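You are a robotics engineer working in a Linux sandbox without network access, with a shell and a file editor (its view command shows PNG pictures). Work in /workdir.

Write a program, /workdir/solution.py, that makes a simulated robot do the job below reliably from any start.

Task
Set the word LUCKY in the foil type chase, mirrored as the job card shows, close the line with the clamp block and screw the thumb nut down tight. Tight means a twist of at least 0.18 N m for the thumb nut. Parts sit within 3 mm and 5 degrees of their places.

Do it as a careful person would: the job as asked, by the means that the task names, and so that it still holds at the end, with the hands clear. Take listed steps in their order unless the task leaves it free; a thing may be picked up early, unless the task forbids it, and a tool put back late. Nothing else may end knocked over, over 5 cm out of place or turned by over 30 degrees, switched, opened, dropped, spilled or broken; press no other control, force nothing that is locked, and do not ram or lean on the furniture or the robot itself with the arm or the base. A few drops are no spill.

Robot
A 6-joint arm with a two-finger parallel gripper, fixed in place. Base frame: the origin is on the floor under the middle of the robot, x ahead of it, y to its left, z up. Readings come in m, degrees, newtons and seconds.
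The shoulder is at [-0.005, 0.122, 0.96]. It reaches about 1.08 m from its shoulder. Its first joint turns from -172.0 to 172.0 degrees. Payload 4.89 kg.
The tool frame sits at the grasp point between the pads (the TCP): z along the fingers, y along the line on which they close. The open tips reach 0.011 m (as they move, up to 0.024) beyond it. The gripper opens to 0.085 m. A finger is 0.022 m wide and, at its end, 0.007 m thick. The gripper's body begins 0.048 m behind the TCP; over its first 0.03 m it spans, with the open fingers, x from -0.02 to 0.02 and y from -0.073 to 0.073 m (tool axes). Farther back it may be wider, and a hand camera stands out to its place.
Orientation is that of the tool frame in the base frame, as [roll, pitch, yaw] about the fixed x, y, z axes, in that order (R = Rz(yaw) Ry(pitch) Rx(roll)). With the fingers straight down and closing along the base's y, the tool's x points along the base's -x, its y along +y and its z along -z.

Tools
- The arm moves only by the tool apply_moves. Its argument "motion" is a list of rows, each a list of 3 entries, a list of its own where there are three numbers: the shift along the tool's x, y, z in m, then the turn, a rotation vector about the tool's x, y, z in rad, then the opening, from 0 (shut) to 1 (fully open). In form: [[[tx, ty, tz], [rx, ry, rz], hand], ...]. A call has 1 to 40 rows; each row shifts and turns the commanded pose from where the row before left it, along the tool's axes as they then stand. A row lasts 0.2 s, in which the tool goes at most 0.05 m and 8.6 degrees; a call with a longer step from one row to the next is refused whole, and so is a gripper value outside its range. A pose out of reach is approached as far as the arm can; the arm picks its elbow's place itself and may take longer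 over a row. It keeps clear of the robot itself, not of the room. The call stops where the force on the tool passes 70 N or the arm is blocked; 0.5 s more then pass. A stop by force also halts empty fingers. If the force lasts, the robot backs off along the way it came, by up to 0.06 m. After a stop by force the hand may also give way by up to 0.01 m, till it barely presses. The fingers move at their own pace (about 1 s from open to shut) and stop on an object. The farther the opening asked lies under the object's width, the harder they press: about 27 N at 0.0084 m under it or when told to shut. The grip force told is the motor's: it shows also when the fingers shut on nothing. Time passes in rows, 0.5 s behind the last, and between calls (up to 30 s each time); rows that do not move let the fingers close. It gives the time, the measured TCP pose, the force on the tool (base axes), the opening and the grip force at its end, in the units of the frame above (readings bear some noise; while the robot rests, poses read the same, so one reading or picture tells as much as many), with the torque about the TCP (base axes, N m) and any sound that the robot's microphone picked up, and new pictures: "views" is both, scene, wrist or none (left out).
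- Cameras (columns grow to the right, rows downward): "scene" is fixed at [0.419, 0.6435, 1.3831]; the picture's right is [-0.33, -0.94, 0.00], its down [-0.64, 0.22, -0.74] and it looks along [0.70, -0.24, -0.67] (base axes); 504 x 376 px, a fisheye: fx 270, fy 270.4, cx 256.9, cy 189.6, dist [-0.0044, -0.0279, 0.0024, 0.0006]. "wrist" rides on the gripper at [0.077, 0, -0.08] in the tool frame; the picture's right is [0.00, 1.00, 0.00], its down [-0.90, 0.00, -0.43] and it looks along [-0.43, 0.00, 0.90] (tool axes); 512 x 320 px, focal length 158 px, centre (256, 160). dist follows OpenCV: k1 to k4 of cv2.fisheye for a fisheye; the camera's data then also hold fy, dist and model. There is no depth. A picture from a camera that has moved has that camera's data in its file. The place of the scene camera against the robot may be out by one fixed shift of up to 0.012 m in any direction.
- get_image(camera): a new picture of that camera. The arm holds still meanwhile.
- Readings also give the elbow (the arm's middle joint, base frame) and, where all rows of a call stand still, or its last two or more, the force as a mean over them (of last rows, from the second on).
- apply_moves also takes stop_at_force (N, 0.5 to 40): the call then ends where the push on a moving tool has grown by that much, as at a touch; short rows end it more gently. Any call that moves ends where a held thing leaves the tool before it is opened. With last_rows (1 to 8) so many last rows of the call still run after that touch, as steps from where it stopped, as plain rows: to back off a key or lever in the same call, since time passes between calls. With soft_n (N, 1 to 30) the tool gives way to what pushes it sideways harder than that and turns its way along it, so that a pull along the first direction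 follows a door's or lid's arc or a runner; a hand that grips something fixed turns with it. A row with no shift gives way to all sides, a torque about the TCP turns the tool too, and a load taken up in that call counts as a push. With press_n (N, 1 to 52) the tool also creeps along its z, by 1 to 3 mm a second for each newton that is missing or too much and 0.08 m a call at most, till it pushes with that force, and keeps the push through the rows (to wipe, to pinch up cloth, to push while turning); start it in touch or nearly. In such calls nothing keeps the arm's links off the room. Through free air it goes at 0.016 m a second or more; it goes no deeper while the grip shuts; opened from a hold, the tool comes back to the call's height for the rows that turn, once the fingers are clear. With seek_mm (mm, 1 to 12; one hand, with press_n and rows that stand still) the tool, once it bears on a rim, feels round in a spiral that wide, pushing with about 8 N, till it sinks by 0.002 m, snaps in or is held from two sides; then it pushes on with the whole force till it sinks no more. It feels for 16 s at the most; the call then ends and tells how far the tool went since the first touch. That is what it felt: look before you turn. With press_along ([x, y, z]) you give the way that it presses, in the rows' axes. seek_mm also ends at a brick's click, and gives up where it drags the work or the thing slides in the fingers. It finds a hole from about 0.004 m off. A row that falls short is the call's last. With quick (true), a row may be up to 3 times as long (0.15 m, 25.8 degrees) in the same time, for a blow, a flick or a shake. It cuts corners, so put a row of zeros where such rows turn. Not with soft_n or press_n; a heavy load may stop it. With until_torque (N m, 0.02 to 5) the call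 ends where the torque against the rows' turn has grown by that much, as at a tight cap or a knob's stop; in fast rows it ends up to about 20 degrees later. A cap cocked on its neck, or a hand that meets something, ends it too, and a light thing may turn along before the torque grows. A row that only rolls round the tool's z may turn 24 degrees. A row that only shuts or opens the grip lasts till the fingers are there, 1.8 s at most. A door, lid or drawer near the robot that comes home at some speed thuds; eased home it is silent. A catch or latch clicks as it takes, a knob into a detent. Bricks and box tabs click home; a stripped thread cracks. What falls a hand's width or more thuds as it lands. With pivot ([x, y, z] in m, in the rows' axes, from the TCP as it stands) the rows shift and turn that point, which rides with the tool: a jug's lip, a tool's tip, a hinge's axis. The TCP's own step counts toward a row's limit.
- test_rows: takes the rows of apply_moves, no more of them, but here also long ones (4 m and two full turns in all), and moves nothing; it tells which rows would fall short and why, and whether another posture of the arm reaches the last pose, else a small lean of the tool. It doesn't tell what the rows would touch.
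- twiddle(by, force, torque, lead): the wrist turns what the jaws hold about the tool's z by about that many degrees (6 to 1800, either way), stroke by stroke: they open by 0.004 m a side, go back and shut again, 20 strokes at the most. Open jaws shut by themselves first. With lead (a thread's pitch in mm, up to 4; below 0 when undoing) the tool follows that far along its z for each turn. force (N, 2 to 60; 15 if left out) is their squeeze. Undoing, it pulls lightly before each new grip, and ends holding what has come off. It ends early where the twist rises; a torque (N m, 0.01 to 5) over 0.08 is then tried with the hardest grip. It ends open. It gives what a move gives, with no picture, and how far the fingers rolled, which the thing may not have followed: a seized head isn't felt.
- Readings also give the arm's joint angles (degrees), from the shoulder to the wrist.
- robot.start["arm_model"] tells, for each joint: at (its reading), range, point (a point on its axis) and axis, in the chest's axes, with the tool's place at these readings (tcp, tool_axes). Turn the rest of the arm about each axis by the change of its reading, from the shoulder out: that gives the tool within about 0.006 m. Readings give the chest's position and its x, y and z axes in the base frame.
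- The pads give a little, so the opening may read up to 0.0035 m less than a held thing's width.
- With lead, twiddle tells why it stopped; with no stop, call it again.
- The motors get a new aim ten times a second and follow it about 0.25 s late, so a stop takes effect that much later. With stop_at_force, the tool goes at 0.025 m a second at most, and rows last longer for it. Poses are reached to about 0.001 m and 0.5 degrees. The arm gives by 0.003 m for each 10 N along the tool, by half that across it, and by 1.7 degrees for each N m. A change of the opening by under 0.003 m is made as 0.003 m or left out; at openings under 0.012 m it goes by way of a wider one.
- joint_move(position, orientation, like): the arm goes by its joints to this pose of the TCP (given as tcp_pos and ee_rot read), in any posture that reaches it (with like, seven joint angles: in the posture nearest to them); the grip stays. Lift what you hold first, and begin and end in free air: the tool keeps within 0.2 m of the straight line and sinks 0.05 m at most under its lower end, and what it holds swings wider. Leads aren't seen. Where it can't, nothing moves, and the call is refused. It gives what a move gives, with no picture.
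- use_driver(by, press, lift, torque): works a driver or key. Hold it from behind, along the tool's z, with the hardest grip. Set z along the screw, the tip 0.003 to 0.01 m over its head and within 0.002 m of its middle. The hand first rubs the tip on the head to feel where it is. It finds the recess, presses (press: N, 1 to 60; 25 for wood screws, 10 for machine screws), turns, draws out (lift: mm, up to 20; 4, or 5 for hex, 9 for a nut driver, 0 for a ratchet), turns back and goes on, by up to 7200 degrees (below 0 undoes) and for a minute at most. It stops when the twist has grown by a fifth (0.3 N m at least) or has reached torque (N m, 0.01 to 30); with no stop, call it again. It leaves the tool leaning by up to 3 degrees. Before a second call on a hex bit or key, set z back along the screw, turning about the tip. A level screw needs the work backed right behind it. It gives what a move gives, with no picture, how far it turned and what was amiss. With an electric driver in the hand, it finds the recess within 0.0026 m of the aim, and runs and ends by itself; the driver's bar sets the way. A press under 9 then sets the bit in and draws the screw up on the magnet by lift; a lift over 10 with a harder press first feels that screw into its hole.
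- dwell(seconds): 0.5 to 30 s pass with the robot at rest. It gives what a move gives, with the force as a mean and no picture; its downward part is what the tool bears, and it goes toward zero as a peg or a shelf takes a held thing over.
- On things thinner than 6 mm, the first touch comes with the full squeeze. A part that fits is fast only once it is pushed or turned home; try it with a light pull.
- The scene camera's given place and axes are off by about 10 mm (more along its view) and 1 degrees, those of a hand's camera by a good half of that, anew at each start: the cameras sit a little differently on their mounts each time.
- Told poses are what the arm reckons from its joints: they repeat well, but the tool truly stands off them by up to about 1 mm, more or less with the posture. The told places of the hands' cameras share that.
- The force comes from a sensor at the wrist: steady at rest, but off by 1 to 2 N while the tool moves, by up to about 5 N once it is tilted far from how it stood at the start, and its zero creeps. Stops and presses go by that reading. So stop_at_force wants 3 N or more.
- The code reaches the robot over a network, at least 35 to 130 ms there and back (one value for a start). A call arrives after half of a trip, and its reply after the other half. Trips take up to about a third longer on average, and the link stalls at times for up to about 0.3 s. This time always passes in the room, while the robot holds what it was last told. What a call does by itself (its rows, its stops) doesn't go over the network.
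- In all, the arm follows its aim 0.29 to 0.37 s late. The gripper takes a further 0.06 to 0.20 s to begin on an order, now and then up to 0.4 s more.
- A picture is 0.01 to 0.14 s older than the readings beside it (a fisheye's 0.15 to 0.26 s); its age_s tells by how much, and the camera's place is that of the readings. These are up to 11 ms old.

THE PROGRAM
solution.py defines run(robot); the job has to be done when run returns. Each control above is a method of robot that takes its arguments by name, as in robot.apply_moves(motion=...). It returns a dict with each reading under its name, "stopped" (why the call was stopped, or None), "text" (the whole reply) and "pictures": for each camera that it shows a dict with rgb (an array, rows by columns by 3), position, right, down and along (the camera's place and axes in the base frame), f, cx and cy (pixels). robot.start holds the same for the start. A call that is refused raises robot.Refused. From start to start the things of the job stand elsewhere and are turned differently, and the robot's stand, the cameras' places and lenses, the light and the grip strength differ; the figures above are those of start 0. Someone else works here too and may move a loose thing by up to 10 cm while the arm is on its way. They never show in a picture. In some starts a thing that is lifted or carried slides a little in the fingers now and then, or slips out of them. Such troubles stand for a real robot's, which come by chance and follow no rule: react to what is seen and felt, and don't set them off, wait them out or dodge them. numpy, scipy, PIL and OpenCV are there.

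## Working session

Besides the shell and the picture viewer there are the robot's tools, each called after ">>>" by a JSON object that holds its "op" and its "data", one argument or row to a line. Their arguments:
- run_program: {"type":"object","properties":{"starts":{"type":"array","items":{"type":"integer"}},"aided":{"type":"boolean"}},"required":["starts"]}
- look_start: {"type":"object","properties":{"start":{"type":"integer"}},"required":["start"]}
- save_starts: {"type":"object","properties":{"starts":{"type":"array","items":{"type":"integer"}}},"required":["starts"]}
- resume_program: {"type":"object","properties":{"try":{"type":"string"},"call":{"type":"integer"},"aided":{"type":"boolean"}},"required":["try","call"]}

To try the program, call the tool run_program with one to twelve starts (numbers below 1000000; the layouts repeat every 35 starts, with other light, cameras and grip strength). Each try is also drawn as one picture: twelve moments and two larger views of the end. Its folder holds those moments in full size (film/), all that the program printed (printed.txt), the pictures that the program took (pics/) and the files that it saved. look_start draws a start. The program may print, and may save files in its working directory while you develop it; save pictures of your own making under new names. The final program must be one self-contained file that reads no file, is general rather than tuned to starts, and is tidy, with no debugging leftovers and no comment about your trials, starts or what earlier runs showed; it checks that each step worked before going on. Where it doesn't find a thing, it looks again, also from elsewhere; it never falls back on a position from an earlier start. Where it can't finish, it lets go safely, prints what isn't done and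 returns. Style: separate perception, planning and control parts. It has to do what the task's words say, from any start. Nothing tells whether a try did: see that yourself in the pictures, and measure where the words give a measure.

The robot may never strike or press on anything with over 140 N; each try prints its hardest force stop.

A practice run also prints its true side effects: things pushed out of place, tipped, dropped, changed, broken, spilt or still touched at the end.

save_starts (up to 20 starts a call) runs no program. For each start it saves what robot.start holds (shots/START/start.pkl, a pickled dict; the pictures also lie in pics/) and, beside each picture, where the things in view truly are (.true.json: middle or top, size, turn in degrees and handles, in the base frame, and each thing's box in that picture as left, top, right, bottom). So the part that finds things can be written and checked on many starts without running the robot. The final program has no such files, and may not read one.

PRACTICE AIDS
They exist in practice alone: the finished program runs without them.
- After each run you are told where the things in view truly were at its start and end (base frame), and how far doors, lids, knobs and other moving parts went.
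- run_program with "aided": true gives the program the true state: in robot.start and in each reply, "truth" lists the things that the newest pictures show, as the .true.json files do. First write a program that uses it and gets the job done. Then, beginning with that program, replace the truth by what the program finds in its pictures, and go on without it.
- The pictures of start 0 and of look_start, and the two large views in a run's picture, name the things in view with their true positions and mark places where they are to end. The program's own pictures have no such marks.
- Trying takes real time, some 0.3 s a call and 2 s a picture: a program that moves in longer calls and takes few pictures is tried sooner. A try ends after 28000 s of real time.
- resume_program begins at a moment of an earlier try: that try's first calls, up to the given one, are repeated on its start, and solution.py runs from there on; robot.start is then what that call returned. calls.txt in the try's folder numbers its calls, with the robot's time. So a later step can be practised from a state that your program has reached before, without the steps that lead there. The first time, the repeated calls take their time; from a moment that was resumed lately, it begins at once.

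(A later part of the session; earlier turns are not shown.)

```bash
cd /workdir && cat src/c_shapes.py src/c_tglyph.py src/c_usilhouette.py
```

```text
# ======================================================================== perception: outlines
# An outline maps the eye's position in a thing's frame to the points on the thing's
# visible edges and the edges' directions there.

def line(a, b, spacing=3 * MM):
    a, b = np.array(a, float), np.array(b, float)
    count = max(2, round(np.linalg.norm(b - a) / spacing))
    points = a + (b - a) * ((np.arange(count) + 1) / (count + 1))[:, None]
    return np.hstack([points, np.tile(unit(b - a), (count, 1))])


def circle(centre, radius, count):
    angles = np.arange(count) * 2 * np.pi / count
    cos, sin, zero = np.cos(angles), np.sin(angles), np.zeros(count)
    return np.column_stack([np.column_stack([cos, sin, zero]) * radius + centre, -sin, cos, zero])


def rectangle(x0, x1, y, z, spacing=3 * MM):
    corners = [(x0, -y, z), (x1, -y, z), (x1, y, z), (x0, y, z)]
    return np.vstack([line(corners[k - 1], corners[k], spacing * (1 if k % 2 else 0.6))
                      for k in range(4)])


def cylinder_sides(eye, x, radius, z0, z1):
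    across = unit(np.cross(Z, eye - x * X)) * radius
    return np.vstack([line(x * X + z0 * Z + side, x * X + z1 * Z + side, 2 * MM)
                      for side in (across, -across)])


def box_outline(size):
    half = np.array(size) / 2

    def outline(eye):
        edges = []
        for along, i, j in ((0, 1, 2), (1, 0, 2), (2, 0, 1)):
            for si, sj in ((1, 1), (1, -1), (-1, 1), (-1, -1)):
                if si * eye[i] > half[i] or sj * eye[j] > half[j]:
                    middle, reach = np.zeros(3), np.eye(3)[along] * half[along]
                    middle[[i, j]] = si * half[i], sj * half[j]
                    edges.append(line(middle - reach, middle + reach, 2 * MM))
        return np.vstack(edges)
    return outline


def cylinder_outline(eye, radius, z0, z1, count):
    rims = [circle(z * Z, radius, count) for z in (z0, z1)]
    return np.vstack([rim[end_in_sight | (rim[:, :2] @ eye[:2] > radius ** 2)]
                      for rim, end_in_sight in zip(rims, (eye[2] < z0, eye[2] > z1))]
                     + [cylinder_sides(eye, 0, radius, z0, z1)])


def nut_outline(eye):
    radius, top = NUT.half[0] - 0.5 * MM, NUT.half[2] - 0.3 * MM
    waist = top - KNURL_HEIGHT
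    hub = cylinder_outline(eye, HUB_RADIUS, -NUT.half[2], waist, 20)
    if eye[2] > waist:
        sight = hub[:, :3] + (eye - hub[:, :3]) * (waist - hub[:, 2:3]) / (eye[2] - hub[:, 2:3])
        hub = hub[np.linalg.norm(sight[:, :2], axis=1) > radius + MM]
    return np.vstack([cylinder_outline(eye, radius, waist, top, 40), hub])


def stud_outline(eye):
    return np.vstack([circle((STUD_X, 0, STUD_Z), STUD_RADIUS, 8),
                      cylinder_sides(eye, STUD_X, STUD_RADIUS, WALL_Z - 4 * MM, STUD_Z)])


PLATE_EDGES = rectangle(-94.3 * MM, 94.3 * MM, 36.8 * MM, 15.3 * MM, 5 * MM)
FRAME_EDGES = np.vstack([rectangle(-91 * MM, 85 * MM, 22.1 * MM, WALL_Z, 5 * MM),
                         rectangle(HEAD_X - 0.2 * MM, FOOT_X, CHANNEL_Y, WALL_Z, 5 * MM)])
BOLT_EDGES = np.vstack([circle((x * MM, y * MM, FLOOR_Z), 2.7 * MM, 8)
                        for x in (-70, 0, 70) for y in (-30, 30)])


def chase_outline(eye):
    low = np.vstack([PLATE_EDGES, BOLT_EDGES])
    sight = low[:, :3] + (eye - low[:, :3]) * (WALL_Z - low[:, 2:3]) / (eye[2] - low[:, 2:3])
    behind_frame = (np.abs(sight[:, 0] + 3 * MM) < 89 * MM) & (np.abs(sight[:, 1]) < 23 * MM)
    return np.vstack([low[~behind_frame], FRAME_EDGES])


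def outline_of(part):
    if part.whole is not NUT:
        return box_outline(part.size)
    axes = turn(Y, part.tipped)
    return lambda eye: nut_outline(eye @ axes) @ np.kron(np.eye(2), axes.T)


def trace_edges(view, outline, pose, reach):
    """For each edge point in sight: the edge found near it, its normal, offset and contrast."""
    edges = outline(pose.to_local(view.camera.p))
    pixels = view.project(pose.to_world(edges[:, :3]))
    ahead = view.project(pose.to_world(edges[:, :3] + 0.1 * MM * edges[:, 3:])) - pixels
    normals = ahead[:, ::-1] * (-1, 1) / (np.linalg.norm(ahead, axis=1, keepdims=True) + 1e-12)
    seen = view.is_clear(pixels + normals) & view.is_clear(pixels - normals)
    points, pixels, normals = edges[seen, :3], pixels[seen], normals[seen]
    steps = np.arange(-reach - 0.5, reach + 0.51, 0.25)
    profiles = sample(view.rgb, pixels[:, None] + normals[:, None] * steps[:, None])
    slopes, steps = np.linalg.norm(profiles[:, 4:] - profiles[:, :-4], axis=-1), steps[2:-2]
    peak = np.argmax(slopes * (1 - 0.4 * (steps / reach) ** 2), axis=1)
    contrast = slopes[np.arange(len(peak)), peak]
    weights = np.clip(slopes - 0.6 * contrast[:, None], 1e-9, None)
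    weights *= np.abs(steps - steps[peak, None]) < 1.1
    offsets = weights @ steps / weights.sum(1)
    return points, pixels + normals * offsets[:, None], normals, offsets, contrast


def support(view, outline, pose):
    """The share of the outline that the picture bears out; 0 if little of it is in sight."""
    points, _, _, offsets, contrast = trace_edges(view, outline, pose, 2.0)
    if len(points) < 0.25 * len(outline(pose.to_local(view.camera.p))):
        return 0.0
    return float(np.mean(np.exp(-(offsets / 0.9) ** 2) * np.clip(contrast / 14 - 0.4, 0, 1)))


# A fit's freedoms: 0 to 2 shift a thing along its x, y and z, 3 to 5 turn it about them.
ON_BENCH = (0, 1, 5)
STEP_SCALE = np.array([MM] * 3 + [0.02] * 3)


def free_step(free, values):
    step = np.zeros(6)
    step[list(free)] = values
    return step * STEP_SCALE


def fit_outline(views, outline, pose, free=ON_BENCH, reaches=(4, 3, 2, 1.5, 1.5)):
    """Moves the pose until the outline lies on the edges in the pictures."""
    def misfit(values):
        moved = pose.nudged(free_step(free, values))
        return np.concatenate([0.2 * values] + [
            np.sum((view.project(moved.to_world(points)) - found) * normals, axis=1)
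            * np.clip(contrast / 20 - 0.3, 0, 1)
            for view, (points, found, normals, _, contrast) in zip(views, traces)])

    for reach in reaches:
        traces = [trace_edges(view, outline, pose, reach) for view in views]
        fit = least_squares(misfit, np.zeros(len(free)), loss='cauchy', f_scale=reach / 4,
                            max_nfev=12)
        pose = pose.nudged(free_step(free, fit.x))
    return pose


def edge_field(view, plane):
    """Edge strength (0 to 1) on the grid, with twice the edge's direction as its phase."""
    def slopes(image):
        return (cv2.Sobel(image, -1, 1, 0) + 1j * cv2.Sobel(image, -1, 0, 1)) / 8

    power = np.sum(np.abs(slopes(view.tones)) ** 2, axis=2)
    strength = power / (power + 0.04 ** 2) * cv2.erode(view.clear, None)
    squares = np.sum(slopes(view.rectify(view.tones, plane, cv2.INTER_CUBIC)) ** 2, axis=2)
    strength = view.rectify(strength.astype('f4'), plane) * view.is_steep(plane, 58)
    return -squares / (np.abs(squares) + 1e-12) * strength


def peaks(scores, count, spacing):
    """The highest few cells of a score map that lie well apart."""
    scores, found = scores.copy(), []
    for _ in range(count):
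        _, _, _, (col, row) = cv2.minMaxLoc(scores)
        found.append((row, col))
        cv2.circle(scores, (col, row), int(spacing), -9.0, -1)
    return found


def scan_outline(view, level_edges, base_z, yaws, centre, radius, count, step=2 * MM):
    """Rough poses at which sets of level edges match the picture best."""
    size = int(max(np.linalg.norm(edges[:, :2], axis=1).max() for edges in level_edges) / step) + 2
    scores = 0
    for edges in level_edges:
        plane = plane_grid(centre, base_z + edges[0, 2], radius, step)
        field = edge_field(view, plane)
        real, imag = (cv2.GaussianBlur(f.astype('f4'), (0, 0), 0.6) for f in (field.real, field.imag))
        layers = []
        for yaw in yaws:
            spin = np.exp(1j * np.radians(yaw))
            spots = (edges[:, 0] + 1j * edges[:, 1]) * spin / step + size * (1 + 1j)
            kernel = np.zeros((2 * size + 1,) * 2, np.complex64)
            np.add.at(kernel, (spots.imag.round().astype(int), spots.real.round().astype(int)),
                      ((edges[:, 3] + 1j * edges[:, 4]) * spin) ** 2)
            layers.append(cv2.filter2D(real, -1, kernel.real.copy())
                          + cv2.filter2D(imag, -1, kernel.imag.copy()))
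        scores = scores + np.array(layers)
    return [upright((*plane[row, col, :2], base_z), yaws[np.argmax(scores[:, row, col])])
            for row, col in peaks(scores.max(0), count, 0.015 / step)]


# ======================================================================== perception: letters

@lru_cache(maxsize=None)
def letter_face(letter, step, margin):
    """A grid of points on the type's top, and how far each lies outside the ink."""
    half = TYPES[letter].half
    x, y = (np.arange(-n, n + 1) * step for n in ((half[:2] - margin) // step))
    points = np.dstack([*np.meshgrid(x, y), np.full((len(y), len(x)), half[2] - 0.2 * MM)])
    outside = np.full(points.shape[:2], 1.0)
    for stroke in FONT[letter][1]:
        corners = np.array(stroke) * MM
        for a, b in zip(corners, corners[1:]):
            along, offsets = unit(b - a), points[..., :2] - (a + b) / 2
            past_end = np.abs(offsets @ along) - np.linalg.norm(b - a) / 2 - 0.9 * MM
            beside = np.abs(offsets @ (-along[1], along[0])) - 1.6 * MM
            outside = np.minimum(outside, np.maximum(past_end, beside))
    return points, outside


def ink(outside, view, point):
    """The letter as blurred as the view shows it at that point."""
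    pixel = np.linalg.norm(point - view.camera.p) / view.f
    return 1 / (1 + np.exp(outside / (0.4 * pixel)))


def standardised(values):
    return (values - values.mean()) / (values.std() + 1e-6)


class Glyph:
    """Compares a type's letter with what one view shows near a pose."""

    def __init__(self, view, part, pose):
        points, outside = letter_face(part.letter, 0.7 * MM, 0.6 * MM)
        sight = points - pose.to_local(view.camera.p)
        behind = points[..., :2] - sight[..., :2] * RELIEF / sight[..., 2:]
        seen = np.all(np.abs(behind) < part.half[:2] - 0.9 * MM, axis=2) & (sight[..., 2] < 0)
        seen &= view.is_clear(view.project(pose.to_world(points)))
        self.view, self.points, self.enough = view, points[seen], seen.mean() > 0.55
        self.expected = standardised(ink(outside[seen], view, pose.p)) if self.enough else None

    def misfit(self, pose):
        shades = sample(self.view.rgb[..., 1], self.view.project(pose.to_world(self.points)))
        return (standardised(shades) - self.expected) / np.sqrt(2 * len(shades))

    def match(self, pose):
        return float(1 - np.sum(self.misfit(pose) ** 2)) if self.enough else 0.0


def fit_letter(views, part, pose, free=ON_BENCH):
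    """Moves the pose until the letter lies on the one in the pictures."""
    def moved(values):
        return pose.nudged(free_step(free, values - 1))

    def misfit(values):
        return np.concatenate([0.003 * (values - 1)]
                              + [glyph.misfit(moved(values)) for glyph in glyphs if glyph.enough])

    glyphs = [Glyph(view, part, pose) for view in views]
    return moved(least_squares(misfit, np.ones(len(free)), diff_step=0.1, xtol=1e-3, max_nfev=25).x)


def scan_letter(view, part, centre, radius, count, step=1.2 * MM):
    """Rough poses, at the height of the centre, at which the letter matches best."""
    points, outside = letter_face(part.letter, step, 1.5 * MM)
    template = ink(outside, view, centre).astype('f4')
    grid = plane_grid((0, 0), points[0, 0, 2], radius, step)
    found = []
    for yaw in np.arange(0, 90, 11.25):
        frame = upright(centre, yaw)
        plane = frame.to_world(grid)
        image = view.rectify(view.rgb[..., 1], plane)
        usable = view.rectify(view.clear, plane, cv2.INTER_NEAREST) * view.is_steep(plane, 58)
        for quarter in range(4):
            turned = np.rot90(template, -quarter).copy()
            scores = cv2.matchTemplate(image, turned, cv2.TM_CCOEFF_NORMED)
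            rows, cols = (n // 2 for n in turned.shape)
            scores *= cv2.erode(usable, np.ones((9, 9)))[rows:-rows, cols:-cols]
            found += [(scores[row, col], upright((*plane[row + rows, col + cols, :2], centre[2]),
                                                 yaw + 90 * quarter))
                      for row, col in peaks(scores, 2, 0.015 / step)]
    poses = []
    for _, pose in sorted(found, key=lambda entry: -entry[0]):
        if all(apart(pose.p, other.p) > 0.012 for other in poses):
            poses.append(pose)
    return poses[:count]

# ======================================================================== perception: silhouettes
# The nut on its rim shows few edges, but stands out as a patch of brass.

AROUND = circle((0, 0, 0), 1, 24)[:, :2]


class Silhouette:
    """Compares a part's extent all round with that of the brass which one view shows near a pose."""

    def __init__(self, view, part, pose):
        facing_eye = Rotation.align_vectors([view.camera.p - pose.p], [Z])[0].as_matrix()
        self.screen = Pose(pose.p, facing_eye)
        self.eye = self.screen.to_local(view.camera.p)
        self.points = np.vstack([outline_of(part)(eye)[:, :3] for eye in (X, -X)])
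        gleam = unit((unit(pose.to_local(view.camera.p)) + Z) * (0, 1, 1))
        self.matt = self.points @ gleam < 0.62 * np.linalg.norm(self.points[:, 1:], axis=1)
        grid = plane_grid((0, 0), 0, 21 * MM, 0.7 * MM)
        grid = grid[np.linalg.norm(grid, axis=2) < 21 * MM]
        pixels = view.project(self.screen.to_world(grid))
        clear = view.is_clear(pixels)
        shades = sample(view.brassiness, pixels) * clear
        patch = grid[shades > max(0.3, 0.4 * np.percentile(shades, 92)), :2]
        self.enough = len(patch) > 0.06 * len(grid) and clear.mean() > 0.6
        self.extent = (patch @ AROUND.T).max(0, initial=-1)

    def misfit(self, pose):
        points = self.screen.to_local(pose.to_world(self.points))
        extents = points[:, :2] * self.eye[2] / (self.eye[2] - points[:, 2:]) @ AROUND.T - 0.5 * MM
        least, most = extents[self.matt].max(0), extents.max(0)
        return (0.9 * np.clip(self.extent, least, most) + 0.1 * most - self.extent) / (1.3 * MM)

    def match(self, pose):
        return float(np.mean(1 / (1 + self.misfit(pose) ** 2))) if self.enough else 0.0


def fit_silhouette(views, part, pose, free=ON_BENCH):
    """Moves the pose until the part covers the brass in the pictures."""
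    def misfit(values):
        moved = pose.nudged(free_step(free, values))
        return np.concatenate([0.05 * values] + [one.misfit(moved) for one in shapes if one.enough])

    for _ in range(2):
        shapes = [Silhouette(view, part, pose) for view in views]
        fit = least_squares(misfit, np.zeros(len(free)), loss='cauchy', x_scale=5, max_nfev=20)
        pose = pose.nudged(free_step(free, fit.x))
    return pose


def scan_silhouette(view, part, centre, radius, count, step=2 * MM):
    """Poses, at the height of the centre, over the patches of brass that are of the part's size."""
    plane = plane_grid(centre, centre[2], radius, step)
    brass = view.rectify((view.brassiness > 0.3) * view.clear.astype('f4'), plane)
    near, far = (cv2.GaussianBlur(brass, (0, 0), size * MM / step) for size in (8, 20))
    return [max((fit_silhouette([view], part, upright(plane[cell], yaw)) for yaw in range(0, 360, 60)),
                key=lambda pose: Silhouette(view, part, pose).match(pose))
            for cell in peaks((near - far) * view.is_steep(plane, 58), count, 0.03 / step)]
```

```bash
cd /workdir && cat src/d_find.py src/g_control.py
```

```text
# ======================================================================== perception: the things

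def bench_middle(view):
    """The middle of the wood in sight that the arm can reach."""
    plane = plane_grid((0, 0), view.mount.bench_z, 0.9, 0.02)
    wood = view.rectify(view.wood & view.clear, plane, cv2.INTER_NEAREST) > 0
    wood &= view.is_steep(plane, 65) & (np.linalg.norm(plane[..., :2], axis=2) < 0.9)
    return plane[wood].mean(0) if wood.any() else view.hand.p


def chase_score(view, pose):
    """Its edges have to show, and it has to be a thing of metal that lies on wood."""
    around = view.share(view.wood, pose.to_world(rectangle(-0.11, 0.11, 0.052, 0)[:, :3]))
    within = view.share(view.wood, pose.to_world(rectangle(-0.088, 0.088, 0.03, FLOOR_Z)[:, :3]))
    return support(view, chase_outline, pose) * min(1, around / 0.35) * min(1, 1.25 * (1 - within))


def spot_chase(view, centre, radius):
    """The pose in one picture that looks most like the chase, and its score."""
    rough = scan_outline(view, [PLATE_EDGES, FRAME_EDGES], view.mount.bench_z,
                         np.arange(0, 180, 4.0), centre, radius, 4, 2.2 * MM)
    poses = [fit_outline([view], chase_outline, pose) for pose in rough]
    trace('spot', [round(chase_score(view, p), 2) for p in poses])  #DBG
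    return max(((pose, chase_score(view, pose)) for pose in poses), key=lambda found: found[1])


def settle_chase(views, pose):
    """Fits the chase either way round, and keeps the way that also shows the stud."""
    def score(pose):
        return np.mean([support(view, chase_outline, pose) + 0.5 * support(view, stud_outline, pose)
                        for view in views])

    poses = [fit_outline(views, chase_outline, pose @ upright((0, 0, 0), yaw)) for yaw in (0, 180)]
    trace('settle', [(p.p * 1000, round(p.yaw, 2), round(float(score(p)), 2)) for p in poses])  #DBG
    return max(poses, key=score)


def learn_wood(mount, views, chase):
    """Takes the wood's hue from round the chase, so that the floor is never taken for it."""
    ring = chase.to_world(rectangle(-0.11, 0.12, 0.05, 0)[:, :3])
    tones = np.vstack([view.seen(view.tones, ring) for view in views])
    mount.wood_warmth, mount.warmth_spread = float(np.median(tones[:, 1])), 0.12


def refine(views, part, pose, free=ON_BENCH):
    if part.letter:
        return fit_letter(views, part, pose, free)
    if part.on_rim:
        return fit_silhouette(views, part, pose, free)
    return fit_outline(views, outline_of(part), pose, free)


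def likeness(view, part, pose):
    """How well the picture bears the part out at this pose: about 1 if it is there, else near 0."""
    if part.letter:
        return (Glyph(view, part, pose).match(pose) - 0.55) / 0.4
    if part.on_rim:
        return (Silhouette(view, part, pose).match(pose) - 0.35) / 0.5
    top = pose.to_world(plane_grid((0, 0), 1, 0.6, 0.15).reshape(-1, 3) * part.half)
    light, warm, red = view.seen(view.tints, top).T
    if len(light) < 0.4 * len(top):
        return 0.0
    if part.whole is BLOCK:
        colour = np.mean((light < -0.35) & (warm < np.where(light < -1.5, 0.3, 0.05)))
    elif part is NUT:
        colour = np.mean((warm > -0.25) & (red < 0.45) & (np.abs(light - np.median(light)) < 0.25))
    else:
        gleam = (light > 0.03) & (warm > -0.25)
        colour = min(1.0, 1.25 * np.mean(gleam | (view.seen(view.brass, top, order=0) > 0)))
    return colour * (support(view, outline_of(part), pose) - 0.2) / 0.6


def mean_likeness(views, part, pose):
    return float(np.mean([likeness(view, part, pose) for view in views]))


def scan_part(view, part, centre, radius, count):
    """Rough poses of a part whose middle is at the height of the centre."""
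    if part.letter:
        return scan_letter(view, part, centre, radius, count)
    if part.on_rim:
        return scan_silhouette(view, part, centre, radius, count)
    edges = outline_of(part)(10 * Z)
    edges = edges[np.abs(edges[:, 5]) < 0.8]
    edges[:, 2] = np.median(edges[:, 2])
    yaws = [0.0] if part.is_round else np.arange(0, 180, 7.5)
    return scan_outline(view, [edges], centre[2], yaws, centre, radius, 2 * count, 1.5 * MM)


@dataclass
class Sighting:
    form: Part
    pose: Pose
    score: float
    tip_yaws: tuple = ()        # fallen: the ways, in its own frame, that are to be turned upward


def is_sunk_in(chase, form, pose):
    """Whether a part at this pose would be inside the chase's metal: then it is a likeness only."""
    points = box_corners(4.5 * MM - form.half, form.half - 4.5 * MM)
    points = np.vstack([points * (share, 1, 1) for share in (1, 0.3)])
    x, y, z = chase.to_local(pose.to_world(points * (0.7 if form.whole is NUT else 1))).T
    in_plate = (np.abs(x) < 94 * MM) & (np.abs(y) < 36 * MM) & (z < FLOOR_Z)
    in_wall = (np.abs(x) < 85 * MM) & (np.abs(np.abs(y) - 18 * MM) < 4 * MM) & (z < WALL_Z)
    return bool(np.any(in_plate | in_wall))


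def sightings(view, forms, centre, radius, chase, count=3):
    """The likeliest few sightings of a part around a place, the best first."""
    found = []
    for form in forms:
        for ground in (0, 13 * MM, 26 * MM):
            middle = np.array([*centre[:2], view.mount.bench_z + ground + form.half[2]])
            for rough in scan_part(view, form, middle, radius, count):
                pose = refine([view], form, rough)
                if not is_sunk_in(chase, form, pose):
                    found.append(Sighting(form, pose, likeness(view, form, pose)))
    best = []
    for sighting in sorted(found, key=lambda sighting: -sighting.score):
        if all(angle_between(sighting.pose.p - view.camera.p, other.pose.p - view.camera.p) > 3
               for other in best):
            best.append(sighting)
    return best[:count]


def likeliest(found, place):
    """The best of the credible sightings, or None; one right at the place goes before others."""
    def merit(sighting):
        distance = apart(sighting.pose.p, place)
        return sighting.score - 3 * distance + 0.5 * (distance < 0.025)

    return max((sighting for sighting in found if sighting.score > 0.3), key=merit, default=None)


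def read_letter(view, pose):
    """The type whose letter best explains the picture at this place."""
    def score(part):
        rough = scan_letter(view, part, pose.p, 0.02, 1)[0]
        return likeness(view, part, fit_letter([view], part, rough))

    return max(TYPES.values(), key=score)


def has_brass_sides(views, part, pose):
    """A real type has; one that is printed on the job card has not."""
    shares = [0]
    for normal in (X, -X, Y, -Y):
        side = np.array([normal * part.half + np.cross(Z, normal) * along * MM + height * MM * Z
                         for along in (-5, 0, 5) for height in (0, 2, 4)])
        shares += [view.share(view.brass, pose.to_world(side)) for view in views
                   if unit(pose.to_local(view.camera.p)) @ normal > 0.15]
    return max(shares) > 0.5


def solve_pose(views, form, rough):
    """Fits a form to several views: level if that will do, else leaning on something."""
    def scored(pose):
        return Sighting(form, pose, mean_likeness(views, form, pose))

    level = refine(views, form, rough, (0, 1, 2, 5))
    clearance = level.p[2] - form.half[2] - views[0].mount.bench_z
    if clearance < 3 * MM:
        level = refine(views, form, level.shifted(-clearance * Z))
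    best = scored(level)
    if best.score < 0.93:
        starts = [Pose(rough.p, rough.R @ turn(axis, 25)) for axis in (X, -X, Y, -Y)]
        tilted = max((scored(refine(views, form, start, range(6))) for start in (level, *starts)),
                     key=lambda sighting: sighting.score)
        if 7 < tilted.pose.tilt < 50 and tilted.score > best.score + 0.08:
            best = tilted
        if form.letter and not has_brass_sides(views, form, best.pose):
            best.score = 0.0
    trace('  solve', np.array(form.size) * 1000, form.tipped, best.pose.p * 1000, round(best.pose.yaw, 1), 'ground', clearance * 1000, 'tilt', best.pose.tilt, best.score)  #DBG
    return best


def triangulate(forms, seen):
    """The sighting that best agrees with several (view, sighting) pairs."""
    rays = [(view.camera.p, unit(found.pose.p + found.form.half[2] * Z - view.camera.p))
            for view, found in seen]
    across = [np.eye(3) - np.outer(way, way) for _, way in rays]
    top = np.linalg.solve(sum(across), sum(a @ eye for a, (eye, _) in zip(across, rays)))
    views, fits = [view for view, _ in seen], []
    for form in forms:
        middle = top - form.half[2] * Z
        roughs = [min(scan_part(views[0], form, middle, 0.045, 1), key=lambda p: apart(p.p, top))]
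        roughs += [Pose(middle, found.pose.R) for _, found in seen if found.form == form]
        rough = max((refine(views, form, pose) for pose in roughs),
                    key=lambda pose: mean_likeness(views, form, pose))
        fits.append(solve_pose(views, form, rough))
        if form.letter and fits[0].score > 0.9:
            break
    return max(fits, key=lambda sighting: sighting.score)


def sight_held(view, part, expected):
    """A held part near where it is expected; it counts as turned only if that fits far better."""
    pose = refine([view], part, expected, (0, 1))
    steady = Sighting(part, pose, likeness(view, part, pose))
    if part is NUT:
        return steady
    pose = refine([view], part, pose, (0, 1, 2, 4) if part.letter else (0, 1, 4))
    slid = Sighting(part, pose, likeness(view, part, pose))
    return slid if slid.score > steady.score + 0.06 else steady


def side_pattern(view, form, pose, yaw):
    """How patterned the side that faces this way is: a type's letter face is, its others are not."""
    normal = turn(Z, yaw) @ X
    along = np.cross(Z, normal)
    a, b = (grid.ravel() for grid in np.meshgrid(*[np.linspace(-1, 1, 11)] * 2))
    inner = form.half - 3.5 * MM
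    points = normal * form.half + np.outer(a, along * inner) + np.outer(b, Z * inner) - MM * Z
    shades = sample(view.tones[..., 0], view.project(pose.to_world(points)))
    trend = np.column_stack([np.ones_like(a), a, b])
    return float(np.std(shades - trend @ np.linalg.lstsq(trend, shades, rcond=None)[0]))


def hole_sign(view, pose):
    """Above 0 if the block's hole shows toward the pose's +x end, below 0 toward the other."""
    def contrast(x):
        disc, ring = (view.project(pose.to_world(np.vstack(
            [circle((x, 0, BLOCK.half[2]), radius * MM, 16)[:, :3] for radius in radii])))
            for radii in ((0.8, 1.6, 2.4), (5.2, 6.0)))
        return np.linalg.norm(sample(view.tones, disc).mean(0) - sample(view.tones, ring).mean(0))

    return float(contrast(HOLE_X) - contrast(-HOLE_X))


def bare_ground(views, points):
    """Which of the points some view shows as bare wood, and which are in sight at all."""
    seen = [view.is_clear(view.project(points)) & view.is_steep(points, 58) for view in views]
    wood = [sample(view.wood, view.project(points), order=0) > 0 for view in views]
    return np.any(np.logical_and(seen, wood), axis=0), np.any(seen, axis=0)

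# ======================================================================== control

class Arm:
    """Sends paths as rows. Its aim is the commanded pose, reckoned from rows and readings."""

    def __init__(self, robot):
        self.robot = robot
        self.opening = FULL_OPENING
        self.note(robot.start)

    def note(self, reading, aim=None):
        self.reading = reading
        self.pose = measured_pose(reading)
        self.aim = aim or self.pose

    def route(self, goals, pace):
        return route(self.aim, goals, self.reading['joint angles'][-1], pace)

    def rows(self, poses):
        """Rows as the robot rounds them, and the pose at which they end."""
        rows, aim = [], self.aim
        for pose in poses:
            step = aim.inverse() @ pose
            shift, spin = step.p.round(4), rotvec(step.R).round(3)
            rows.append([shift.tolist(), spin.tolist(), self.opening / FULL_OPENING])
            aim = aim.nudged(np.append(shift, spin))
        return rows, aim

    def can_reach(self, goals):
        poses = self.route(goals, 0.1)
        keep = np.linspace(len(poses) - 1, 0, min(len(poses), 40)).round().astype(int)[::-1]
        rows, _ = self.rows([poses[k] for k in keep] or [self.aim])
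        try:
            return not self.robot.test_rows(motion=rows).get('would fall short')
        except self.robot.Refused:
            return False

    def move(self, *goals, opening=None, pace=0.045, look=False, **options):
        """Goes through the goals; returns None, or why it stopped short."""
        self.opening = self.opening if opening is None else opening
        poses = self.route(goals, pace)
        poses.append(poses[-1] if poses else self.aim)
        while poses:
            batch, poses = poses[:40], poses[40:]
            rows, aim = self.rows(batch)
            start = self.aim
            views = 'wrist' if look and not poses else 'none'
            reading = self.robot.apply_moves(motion=rows, views=views, **options)
            self.note(reading, aim)
            stopped = reading['stopped'] or ('out of reach' in reading['text'] and 'out of reach')
            if stopped:
                self.aim = self.pose
                if 'stop_at_force' in options and 'measured one' not in reading['text']:
                    way = unit(aim.p - start.p)
                    self.aim = Pose(start.p + way * ((self.pose.p - start.p) @ way), aim.R)
                return stopped
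        drift = self.aim.inverse() @ self.pose
        self.aim = self.aim.nudged(0.5 * np.append(drift.p, rotvec(drift.R)))
        return None

    def feel(self, goal, force, pace=2 * MM, look=False):
        """Moves straight and slowly until a touch; returns how far it stayed short."""
        way = unit(goal.p - self.aim.p)
        self.move(goal, pace=pace, look=look, stop_at_force=force)
        return float((goal.p - self.pose.p) @ way)

    def holds(self, width):
        return abs(self.reading['opening'] - width) < 3.5 * MM

    def seek(self):
        """Bears down on what is under the held part and feels round for a hole."""
        rows, _ = self.rows([self.aim] * 5)
        down = self.aim.R.T @ -Z
        self.note(self.robot.apply_moves(motion=rows, press_n=8, seek_mm=3,
                                         press_along=down.round(3).tolist()))

    def screw(self, turns):
        """Turns what the jaws hold, by turns at most; returns their roll and whether it is tight."""
        way, run, twist = int(np.sign(turns)), 0.0, FULL_TWIST
        for _ in range(abs(turns) // 2):
            self.note(self.robot.twiddle(by=720 * way, force=15, torque=twist,
                                         lead=way * THREAD_PITCH / MM))
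            self.opening, rolled = self.reading['opening'], abs(self.reading['fingers rolled'])
            run += rolled
            if 'torque asked' in (self.reading['stopped'] or ''):
                return run, True
            if rolled < 700:        # strokes were spent slipping, short of the full twist
                twist = LEAST_TWIST
        return run, False
```

```bash
cd /workdir && cat src/f_plan.py; cat tmp/x_drop3.py; cat tmp/x_w.py; cat build.py
```

```text
# ======================================================================== planning

BASE_AXIS = np.array([0.06, 0, 0])
SHOULDER, WRIST_LENGTH = np.array([0.06, 0, 0.96]), 0.242
EASY_REACH, FULL_REACH = 0.88, 0.908    # from the shoulder to the wrist
CAMERA_IN_HAND = np.array([0.077, 0, -0.08])
CLEAR_SIGHT = turn(Y, -15) @ Z          # a line of sight well clear of the fingers, in tool axes
TRAVEL_HEIGHT = 0.105                   # of the empty hand's TCP over the bench
CARRY_HEIGHT = 0.062                    # of a carried part's underside
TIPPING_LEAN = 56
PLAYS = (6 * MM, 2.5 * MM)              # between each open pad and the part
LEAST_OVERLAP = 4.5 * MM                # of the pads over the part


def facing(point):
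    """The hand's yaw that puts the camera on the robot's side of a point."""
    return heading(BASE_AXIS - point)


def viewpoint(target, yaw, distance, lean=0.0):
    axes = hand_axes(yaw, lean)
    return Pose(target - axes @ (CLEAR_SIGHT * distance + CAMERA_IN_HAND), axes)


def raised(pose, z):
    return pose.shifted(Z * max(0.0, z - pose.p[2]))


def wrist_offset(hand):
    """From the shoulder to the wrist."""
    return hand.p - WRIST_LENGTH * hand.R[:, 2] - SHOULDER


def drawn_in(hand, *like):
    """The pose, brought toward the shoulder if it stretches the arm more than some others do."""
    stretch = max(EASY_REACH, *(np.linalg.norm(wrist_offset(other)) for other in like))
    offset = wrist_offset(hand)
    share = np.sqrt(max(stretch ** 2 - offset[2] ** 2, 0.01)) / np.hypot(*offset[:2])
    return hand.shifted(offset * (1, 1, 0) * min(0.0, share - 1))


def over_the_top(start, goal, z):
    return [drawn_in(raised(start, z), start), drawn_in(raised(goal, z), goal), goal]


def leg(start, goal, swing, pace):
    """Poses a row apart up to a goal, on a way that swings by so much about the vertical."""
    tilt = rotvec(turn(Z, -swing) @ goal.R @ start.R.T)
    angle = abs(swing) + np.degrees(np.linalg.norm(tilt))
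    least = int(np.ceil(max(np.linalg.norm(goal.p - start.p) / pace, angle / 8) - 0.001))
    for rows in itertools.count(least):
        poses = [drawn_in(Pose(start.p + (goal.p - start.p) * share,
                               turn(Z, swing * share) @ turn(tilt * share, np.degrees(1)) @ start.R),
                          start, goal) for share in np.linspace(0, 1, rows + 1)]
        if all(np.linalg.norm(b.p - a.p) < 1.01 * pace for a, b in zip(poses, poses[1:])):
            return poses[1:]


def route(start, goals, roll, pace):
    """Poses through the goals. Turns go the way that keeps the wrist's roll within its range."""
    poses = []
    for goal in goals:
        carried = roll + wrap(facing(goal.p) - facing(start.p))
        roll = wrap(carried - (goal.yaw - start.yaw))
        poses += leg(start, goal, carried - roll, pace)
        start = goal
    return poses


def lookouts(toward):
    """Poses on an arc from which to search the whole bench, beginning toward a point."""
    for radius, side in ((0.62, 0), (0.72, 50)):
        for offset in (0, 25, -25, 50, -50, 75, -75):
            place = BASE_AXIS + turn(Z, facing(toward) + offset) @ (-radius, 0, 1.1)
            yield Pose(place, hand_axes(facing(place) + side))


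def calibration_poses(centre):
    yaw = facing(centre)
    return [viewpoint(centre, yaw + side, distance, lean) for side, distance, lean in
            ((0, 0.28, 0), (75, 0.23, -14), (40, 0.2, 12), (-75, 0.24, 12), (-40, 0.19, -12))]


def viewpoints(target, distance, bench_z):
    """Poses from which to look at a target, beginning with the one right overhead."""
    yaw = facing(target)
    for side, lean in ((0, 15), (0, -15), (55, -10), (-55, -10), (0, -30), (150, 35), (-150, 35),
                       (45, -30), (-45, -30), (150, 45), (-150, 45), (90, 15), (-90, 15),
                       (130, 0), (-130, 0), (20, -42), (-20, -42)):
        for reach in np.arange(distance, 0.4, 0.01):
            pose = viewpoint(target, yaw + side, reach, lean)
            if pose.p[2] > bench_z + TRAVEL_HEIGHT:
                yield pose
                break


SEAT, MOVE, TIP = 'seat', 'move', 'tip'     # what a grasp is good for


@dataclass
class Grasp:
    """The hand's pose in the part's frame, and how the part lies between the pads."""
    hand: Pose
    width: float
    depth: float
    opening: float
    use: str

    def footprint(self, ground):
        """Points under the open fingers, in the part's frame."""
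        edge = self.opening / 2
        x, y = np.meshgrid(np.linspace(-1, 1, 7) * FINGER_HALF_WIDTH, edge + np.arange(0, 9, 2) * MM)
        points = np.column_stack([x.ravel(), y.ravel(), np.full(x.size, tip_reach(self.width))])
        points = self.hand.to_world(np.vstack([points, points * (1, -1, 1)]))
        return points * (1, 1, 0) + ground * Z


def pinch_depth(form, use):
    """How far the fingertips go under the part's top."""
    if form.tipped == ASKEW:
        return form.half[2] + 3 * MM
    if form.fallen_from:
        return 21 * MM if form.on_rim else 14 * MM
    return 7 * MM if form is BLOCK and use == SEAT else 10.8 * MM


def pinch(form, yaw, lean, shift, play, use):
    """A grasp with the pads over the part's upper half, shifted along the part's x."""
    axes, depth = hand_axes(yaw, lean), pinch_depth(form, use)
    width = form.size[1] if yaw % 180 == 0 or form.is_round else form.size[0]
    tips = np.array([shift, 0, form.half[2] - depth + FINGER_HALF_WIDTH * abs(axes[2, 0])])
    if form.whole is NUT and form.tipped == 180:
        tips += np.sign(axes[2, 0]) * 5 * MM * axes[:, 0] * (1, 1, 0)
    hand = Pose(tips - axes[:, 2] * tip_reach(width), axes)
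    return Grasp(hand, width, depth, width + 2 * play, use)


def seating_grasps(part):
    """A type's head side is left free of the pads, so that it can be slid up to the line."""
    if part is NUT:
        yield from (pinch(part, yaw, 0, 0, play, SEAT) for play in PLAYS for yaw in range(0, 360, 30))
        return
    for lean, play, yaw in itertools.product((0, -10, 10, -18, 18, -25, 25), PLAYS, (0, 180)):
        if part is BLOCK:
            yield from (pinch(part, yaw, lean, shift, play, SEAT) for shift in (0, 10 * MM, -10 * MM))
        else:
            overhang = max(0.0, hand_axes(yaw, lean)[0, 2]) * 10 * MM
            yield pinch(part, yaw, lean, 12.5 * MM - part.half[0] + overhang, play, SEAT)


def moving_grasps(form):
    """Grasps that only serve to bring the part to a handier place."""
    yaws = range(0, 360, 30) if form.is_round else (0, 180, 90, 270)
    for lean, play, yaw in itertools.product((0, -15, 15, -25, 25, 35, 45, 55), PLAYS, yaws):
        ends = (0, 16 * MM, -16 * MM) if form is BLOCK and yaw % 180 == 0 else (0,)
        yield from (pinch(form, yaw, lean, shift, play, MOVE) for shift in ends)


def tipping_grasps(form, yaws):
    """Grasps that lean back, so that leaning forward turns the side under the camera upward."""
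    leans = (-24,) if form.is_round else (-24, -15, -8)
    return (pinch(form, yaw, lean, 0, play, TIP) for lean, play, yaw in itertools.product(leans, PLAYS, yaws))


def within_arms_length(hand):
    """A quick test of the distance from shoulder to wrist, short of a straight elbow."""
    return np.linalg.norm(wrist_offset(hand)) < FULL_REACH


def is_handy(hand):
    """Within reach, with neither the camera nor a side of the gripper low over the bench."""
    camera_side, finger_side, pointing = hand.R[2]
    return (within_arms_length(hand) and camera_side > -0.45 and abs(finger_side) < 0.45
            and pointing < -0.55)


def handy_grasps(found):
    """The grasps of a sighted part that the hand can take, in order of merit."""
    form, pose = found.form, found.pose
    if form.fallen_from:
        best = tipping_grasps(form, found.tip_yaws)
    else:
        best = seating_grasps(form) if pose.tilt < 5 else ()
    return [grasp for grasp in (*best, *moving_grasps(form)) if is_handy(pose @ grasp.hand)]


def uncluttered_first(grasps, found, views):
    """The same grasps, beginning with those that have bare bench under the fingers."""
    def clutter(grasp):
        bare, seen = bare_ground(views, found.pose.to_world(grasp.footprint(-found.form.half[2])))
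        return np.mean(seen & ~bare)

    views = [view.without({found.form: found.pose}) for view in views]
    shares = np.array([clutter(grasp) for grasp in grasps])
    return [grasps[k] for k in np.argsort(shares > shares.min(initial=1) + 0.1, kind='stable')]


def envelopes(found):
    """Level boxes round a part, for a level hand to take it by its edges as a last resort."""
    level_axis = min(found.pose.R.T[:2], key=lambda axis: abs(axis[2]))
    for yaw in (0, 45):
        frame = upright(found.pose.p, heading(level_axis) + yaw)
        size = np.abs(frame.R.T @ found.pose.R) @ found.form.size
        yield Sighting(Part(found.form.name, tuple(size), '', found.form.whole, ASKEW), frame, 0.0)


def is_ruled_out(hand, opening, blocked):
    """Whether the fingers would come down where they have met something before."""
    tips = tip_reach(opening) * Z
    return any(abs(hand.R[:, 1] @ other.R[:, 1]) > 0.95 and opening > other_opening - MM
               and apart(hand.to_world(tips), other.to_world(tips)) < 8 * MM
               for other, other_opening in blocked)


def free_spots(views, near, bench_z):
    """Wide patches of bare wood within easy reach, the nearest first."""
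    step = 4 * MM
    plane = plane_grid(near, bench_z, 0.5, step)
    bare = cv2.medianBlur(bare_ground(views, plane)[0].astype(np.uint8), 3)
    room = cv2.distanceTransform(bare, cv2.DIST_L2, 5) * step
    radius = np.linalg.norm((plane - BASE_AXIS)[..., :2], axis=2)
    merit = np.where((radius > 0.5) & (radius < 0.84) & (room > 0.04),
                     2 + 5 * np.minimum(room, 0.07) - np.linalg.norm(plane - near, axis=2), -9)
    return [plane[cell] for cell in peaks(merit, 6, 0.05 / step) if merit[cell] > 0]


@dataclass
class Load:
    """A part in the hand: its pose in the tool's frame and its width between the pads."""
    form: Part
    pose: Pose
    width: float

    def hand_at(self, target):
        return target @ self.pose.inverse()

    def drop(self, pose):
        """How far the part reaches under its middle at a pose."""
        return float(np.abs(pose.R[2]) @ self.form.half)

    def path(self, start, target, bench_z):
        """Hand poses that take the part up and across until it hangs over a target pose."""
        z = max(bench_z + CARRY_HEIGHT + self.drop(target), target.p[2] + 0.015)
        return [self.hand_at(raised(start, z)), self.hand_at(Pose((*target.p[:2], z), target.R))]


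def nudge_after(touches):
    """How far off its seat to aim a part next, by the heights at which it has met something."""
    on_walls = sum(touch < 16 * MM for touch in touches)
    along = (0, -0.8, -2.4, 1.5, 3.2)[(len(touches) - on_walls) % 5]
    return (along * X + [(0, 0, 0), (-0.5, 0.7, 0), (-0.5, -0.7, 0)][on_walls % 3]) * MM


def has_landed(part, touch, height):
    """Whether a part went in, by its height over its seat at the first touch and at the end."""
    if part is NUT:
        return height > max(2 * MM, touch - 3 * MM)     # beside the stud it sinks onto the block
    return height < 7 * MM


def level_rests(load, spots, yaw):
    return [upright(spot + load.form.half[2] * Z, yaw) for spot in spots]


def tipped_rests(load, spots, views):
    """Poses on an edge from which the part falls over, with room behind for the leaning hand."""
    rests = []
    for spot, side in itertools.product(spots[:4], (145, -145, 100, -100, 50, -50)):
        yaw = facing(spot) + side
        pose = Pose(spot, hand_axes(yaw, TIPPING_LEAN) @ load.pose.R)
        behind = upright(spot, yaw).to_world(plane_grid((-0.08, 0), 0, 0.07, 0.01))
        rests.append((bare_ground(views, behind)[0].mean(), pose.shifted(load.drop(pose) * Z)))
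    return [pose for _, pose in sorted(rests, key=lambda rest: -min(rest[0], 0.95))][:8]
_dropped = set()
_lower = Setter.lower
def _drop_lower(s):
    arm, eyes, part = s.arm, s.eyes, s.load.form
    if part in _dropped or part.name[-1] not in _WHICH: return _lower(s)
    _dropped.add(part)
    rng = np.random.default_rng(int(abs(eyes.mount.error[0] * 1e8)) + len(_dropped))
    pose = arm.aim @ s.load.pose; goal = eyes.chase @ seat(part)
    d = max(0, rng.uniform(-0.015, 0.045))
    share = 1 - d / apart(pose.p, goal.p)
    if rng.uniform() < 0.5: yshare = share
    else: yshare = max(0, 1 - 3 * (1 - share))
    place = pose.p + (goal.p - pose.p) * share
    if s.carry(upright((*place[:2], goal.p[2]), pose.yaw + wrap(goal.yaw - pose.yaw) * yshare)):
        arm.move(opening=0.05); arm.move(opening=0); s.still_holds()
        t = [t for t in arm.reading.get('truth', []) if t['name'].startswith(part.name.lower())]
        trace('DROPPED', part.name, 'd', d * 1000, [(eyes.chase.to_local(np.array(x['centre'])) * 1000, round(wrap(x['yaw'] - eyes.chase.yaw)), x['tilt']) for x in t])
    return False
Setter.lower = _drop_lower
_WHICH = 'kt'
import sys, glob
mode=sys.argv[1]; extra=sys.argv[2:]
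files=sorted(glob.glob('src/[a-y]_*.py'))+extra
text='\n'.join(open(f).read() for f in files)
if mode=='final': text=''.join(l for l in text.splitlines(True) if not l.rstrip().endswith('#DBG'))
else: text+='\n'+open('src/z_debug.py').read()
compile(text,'solution.py','exec'); open('solution.py','w').write(text); print(len(text.splitlines()),'lines')
```

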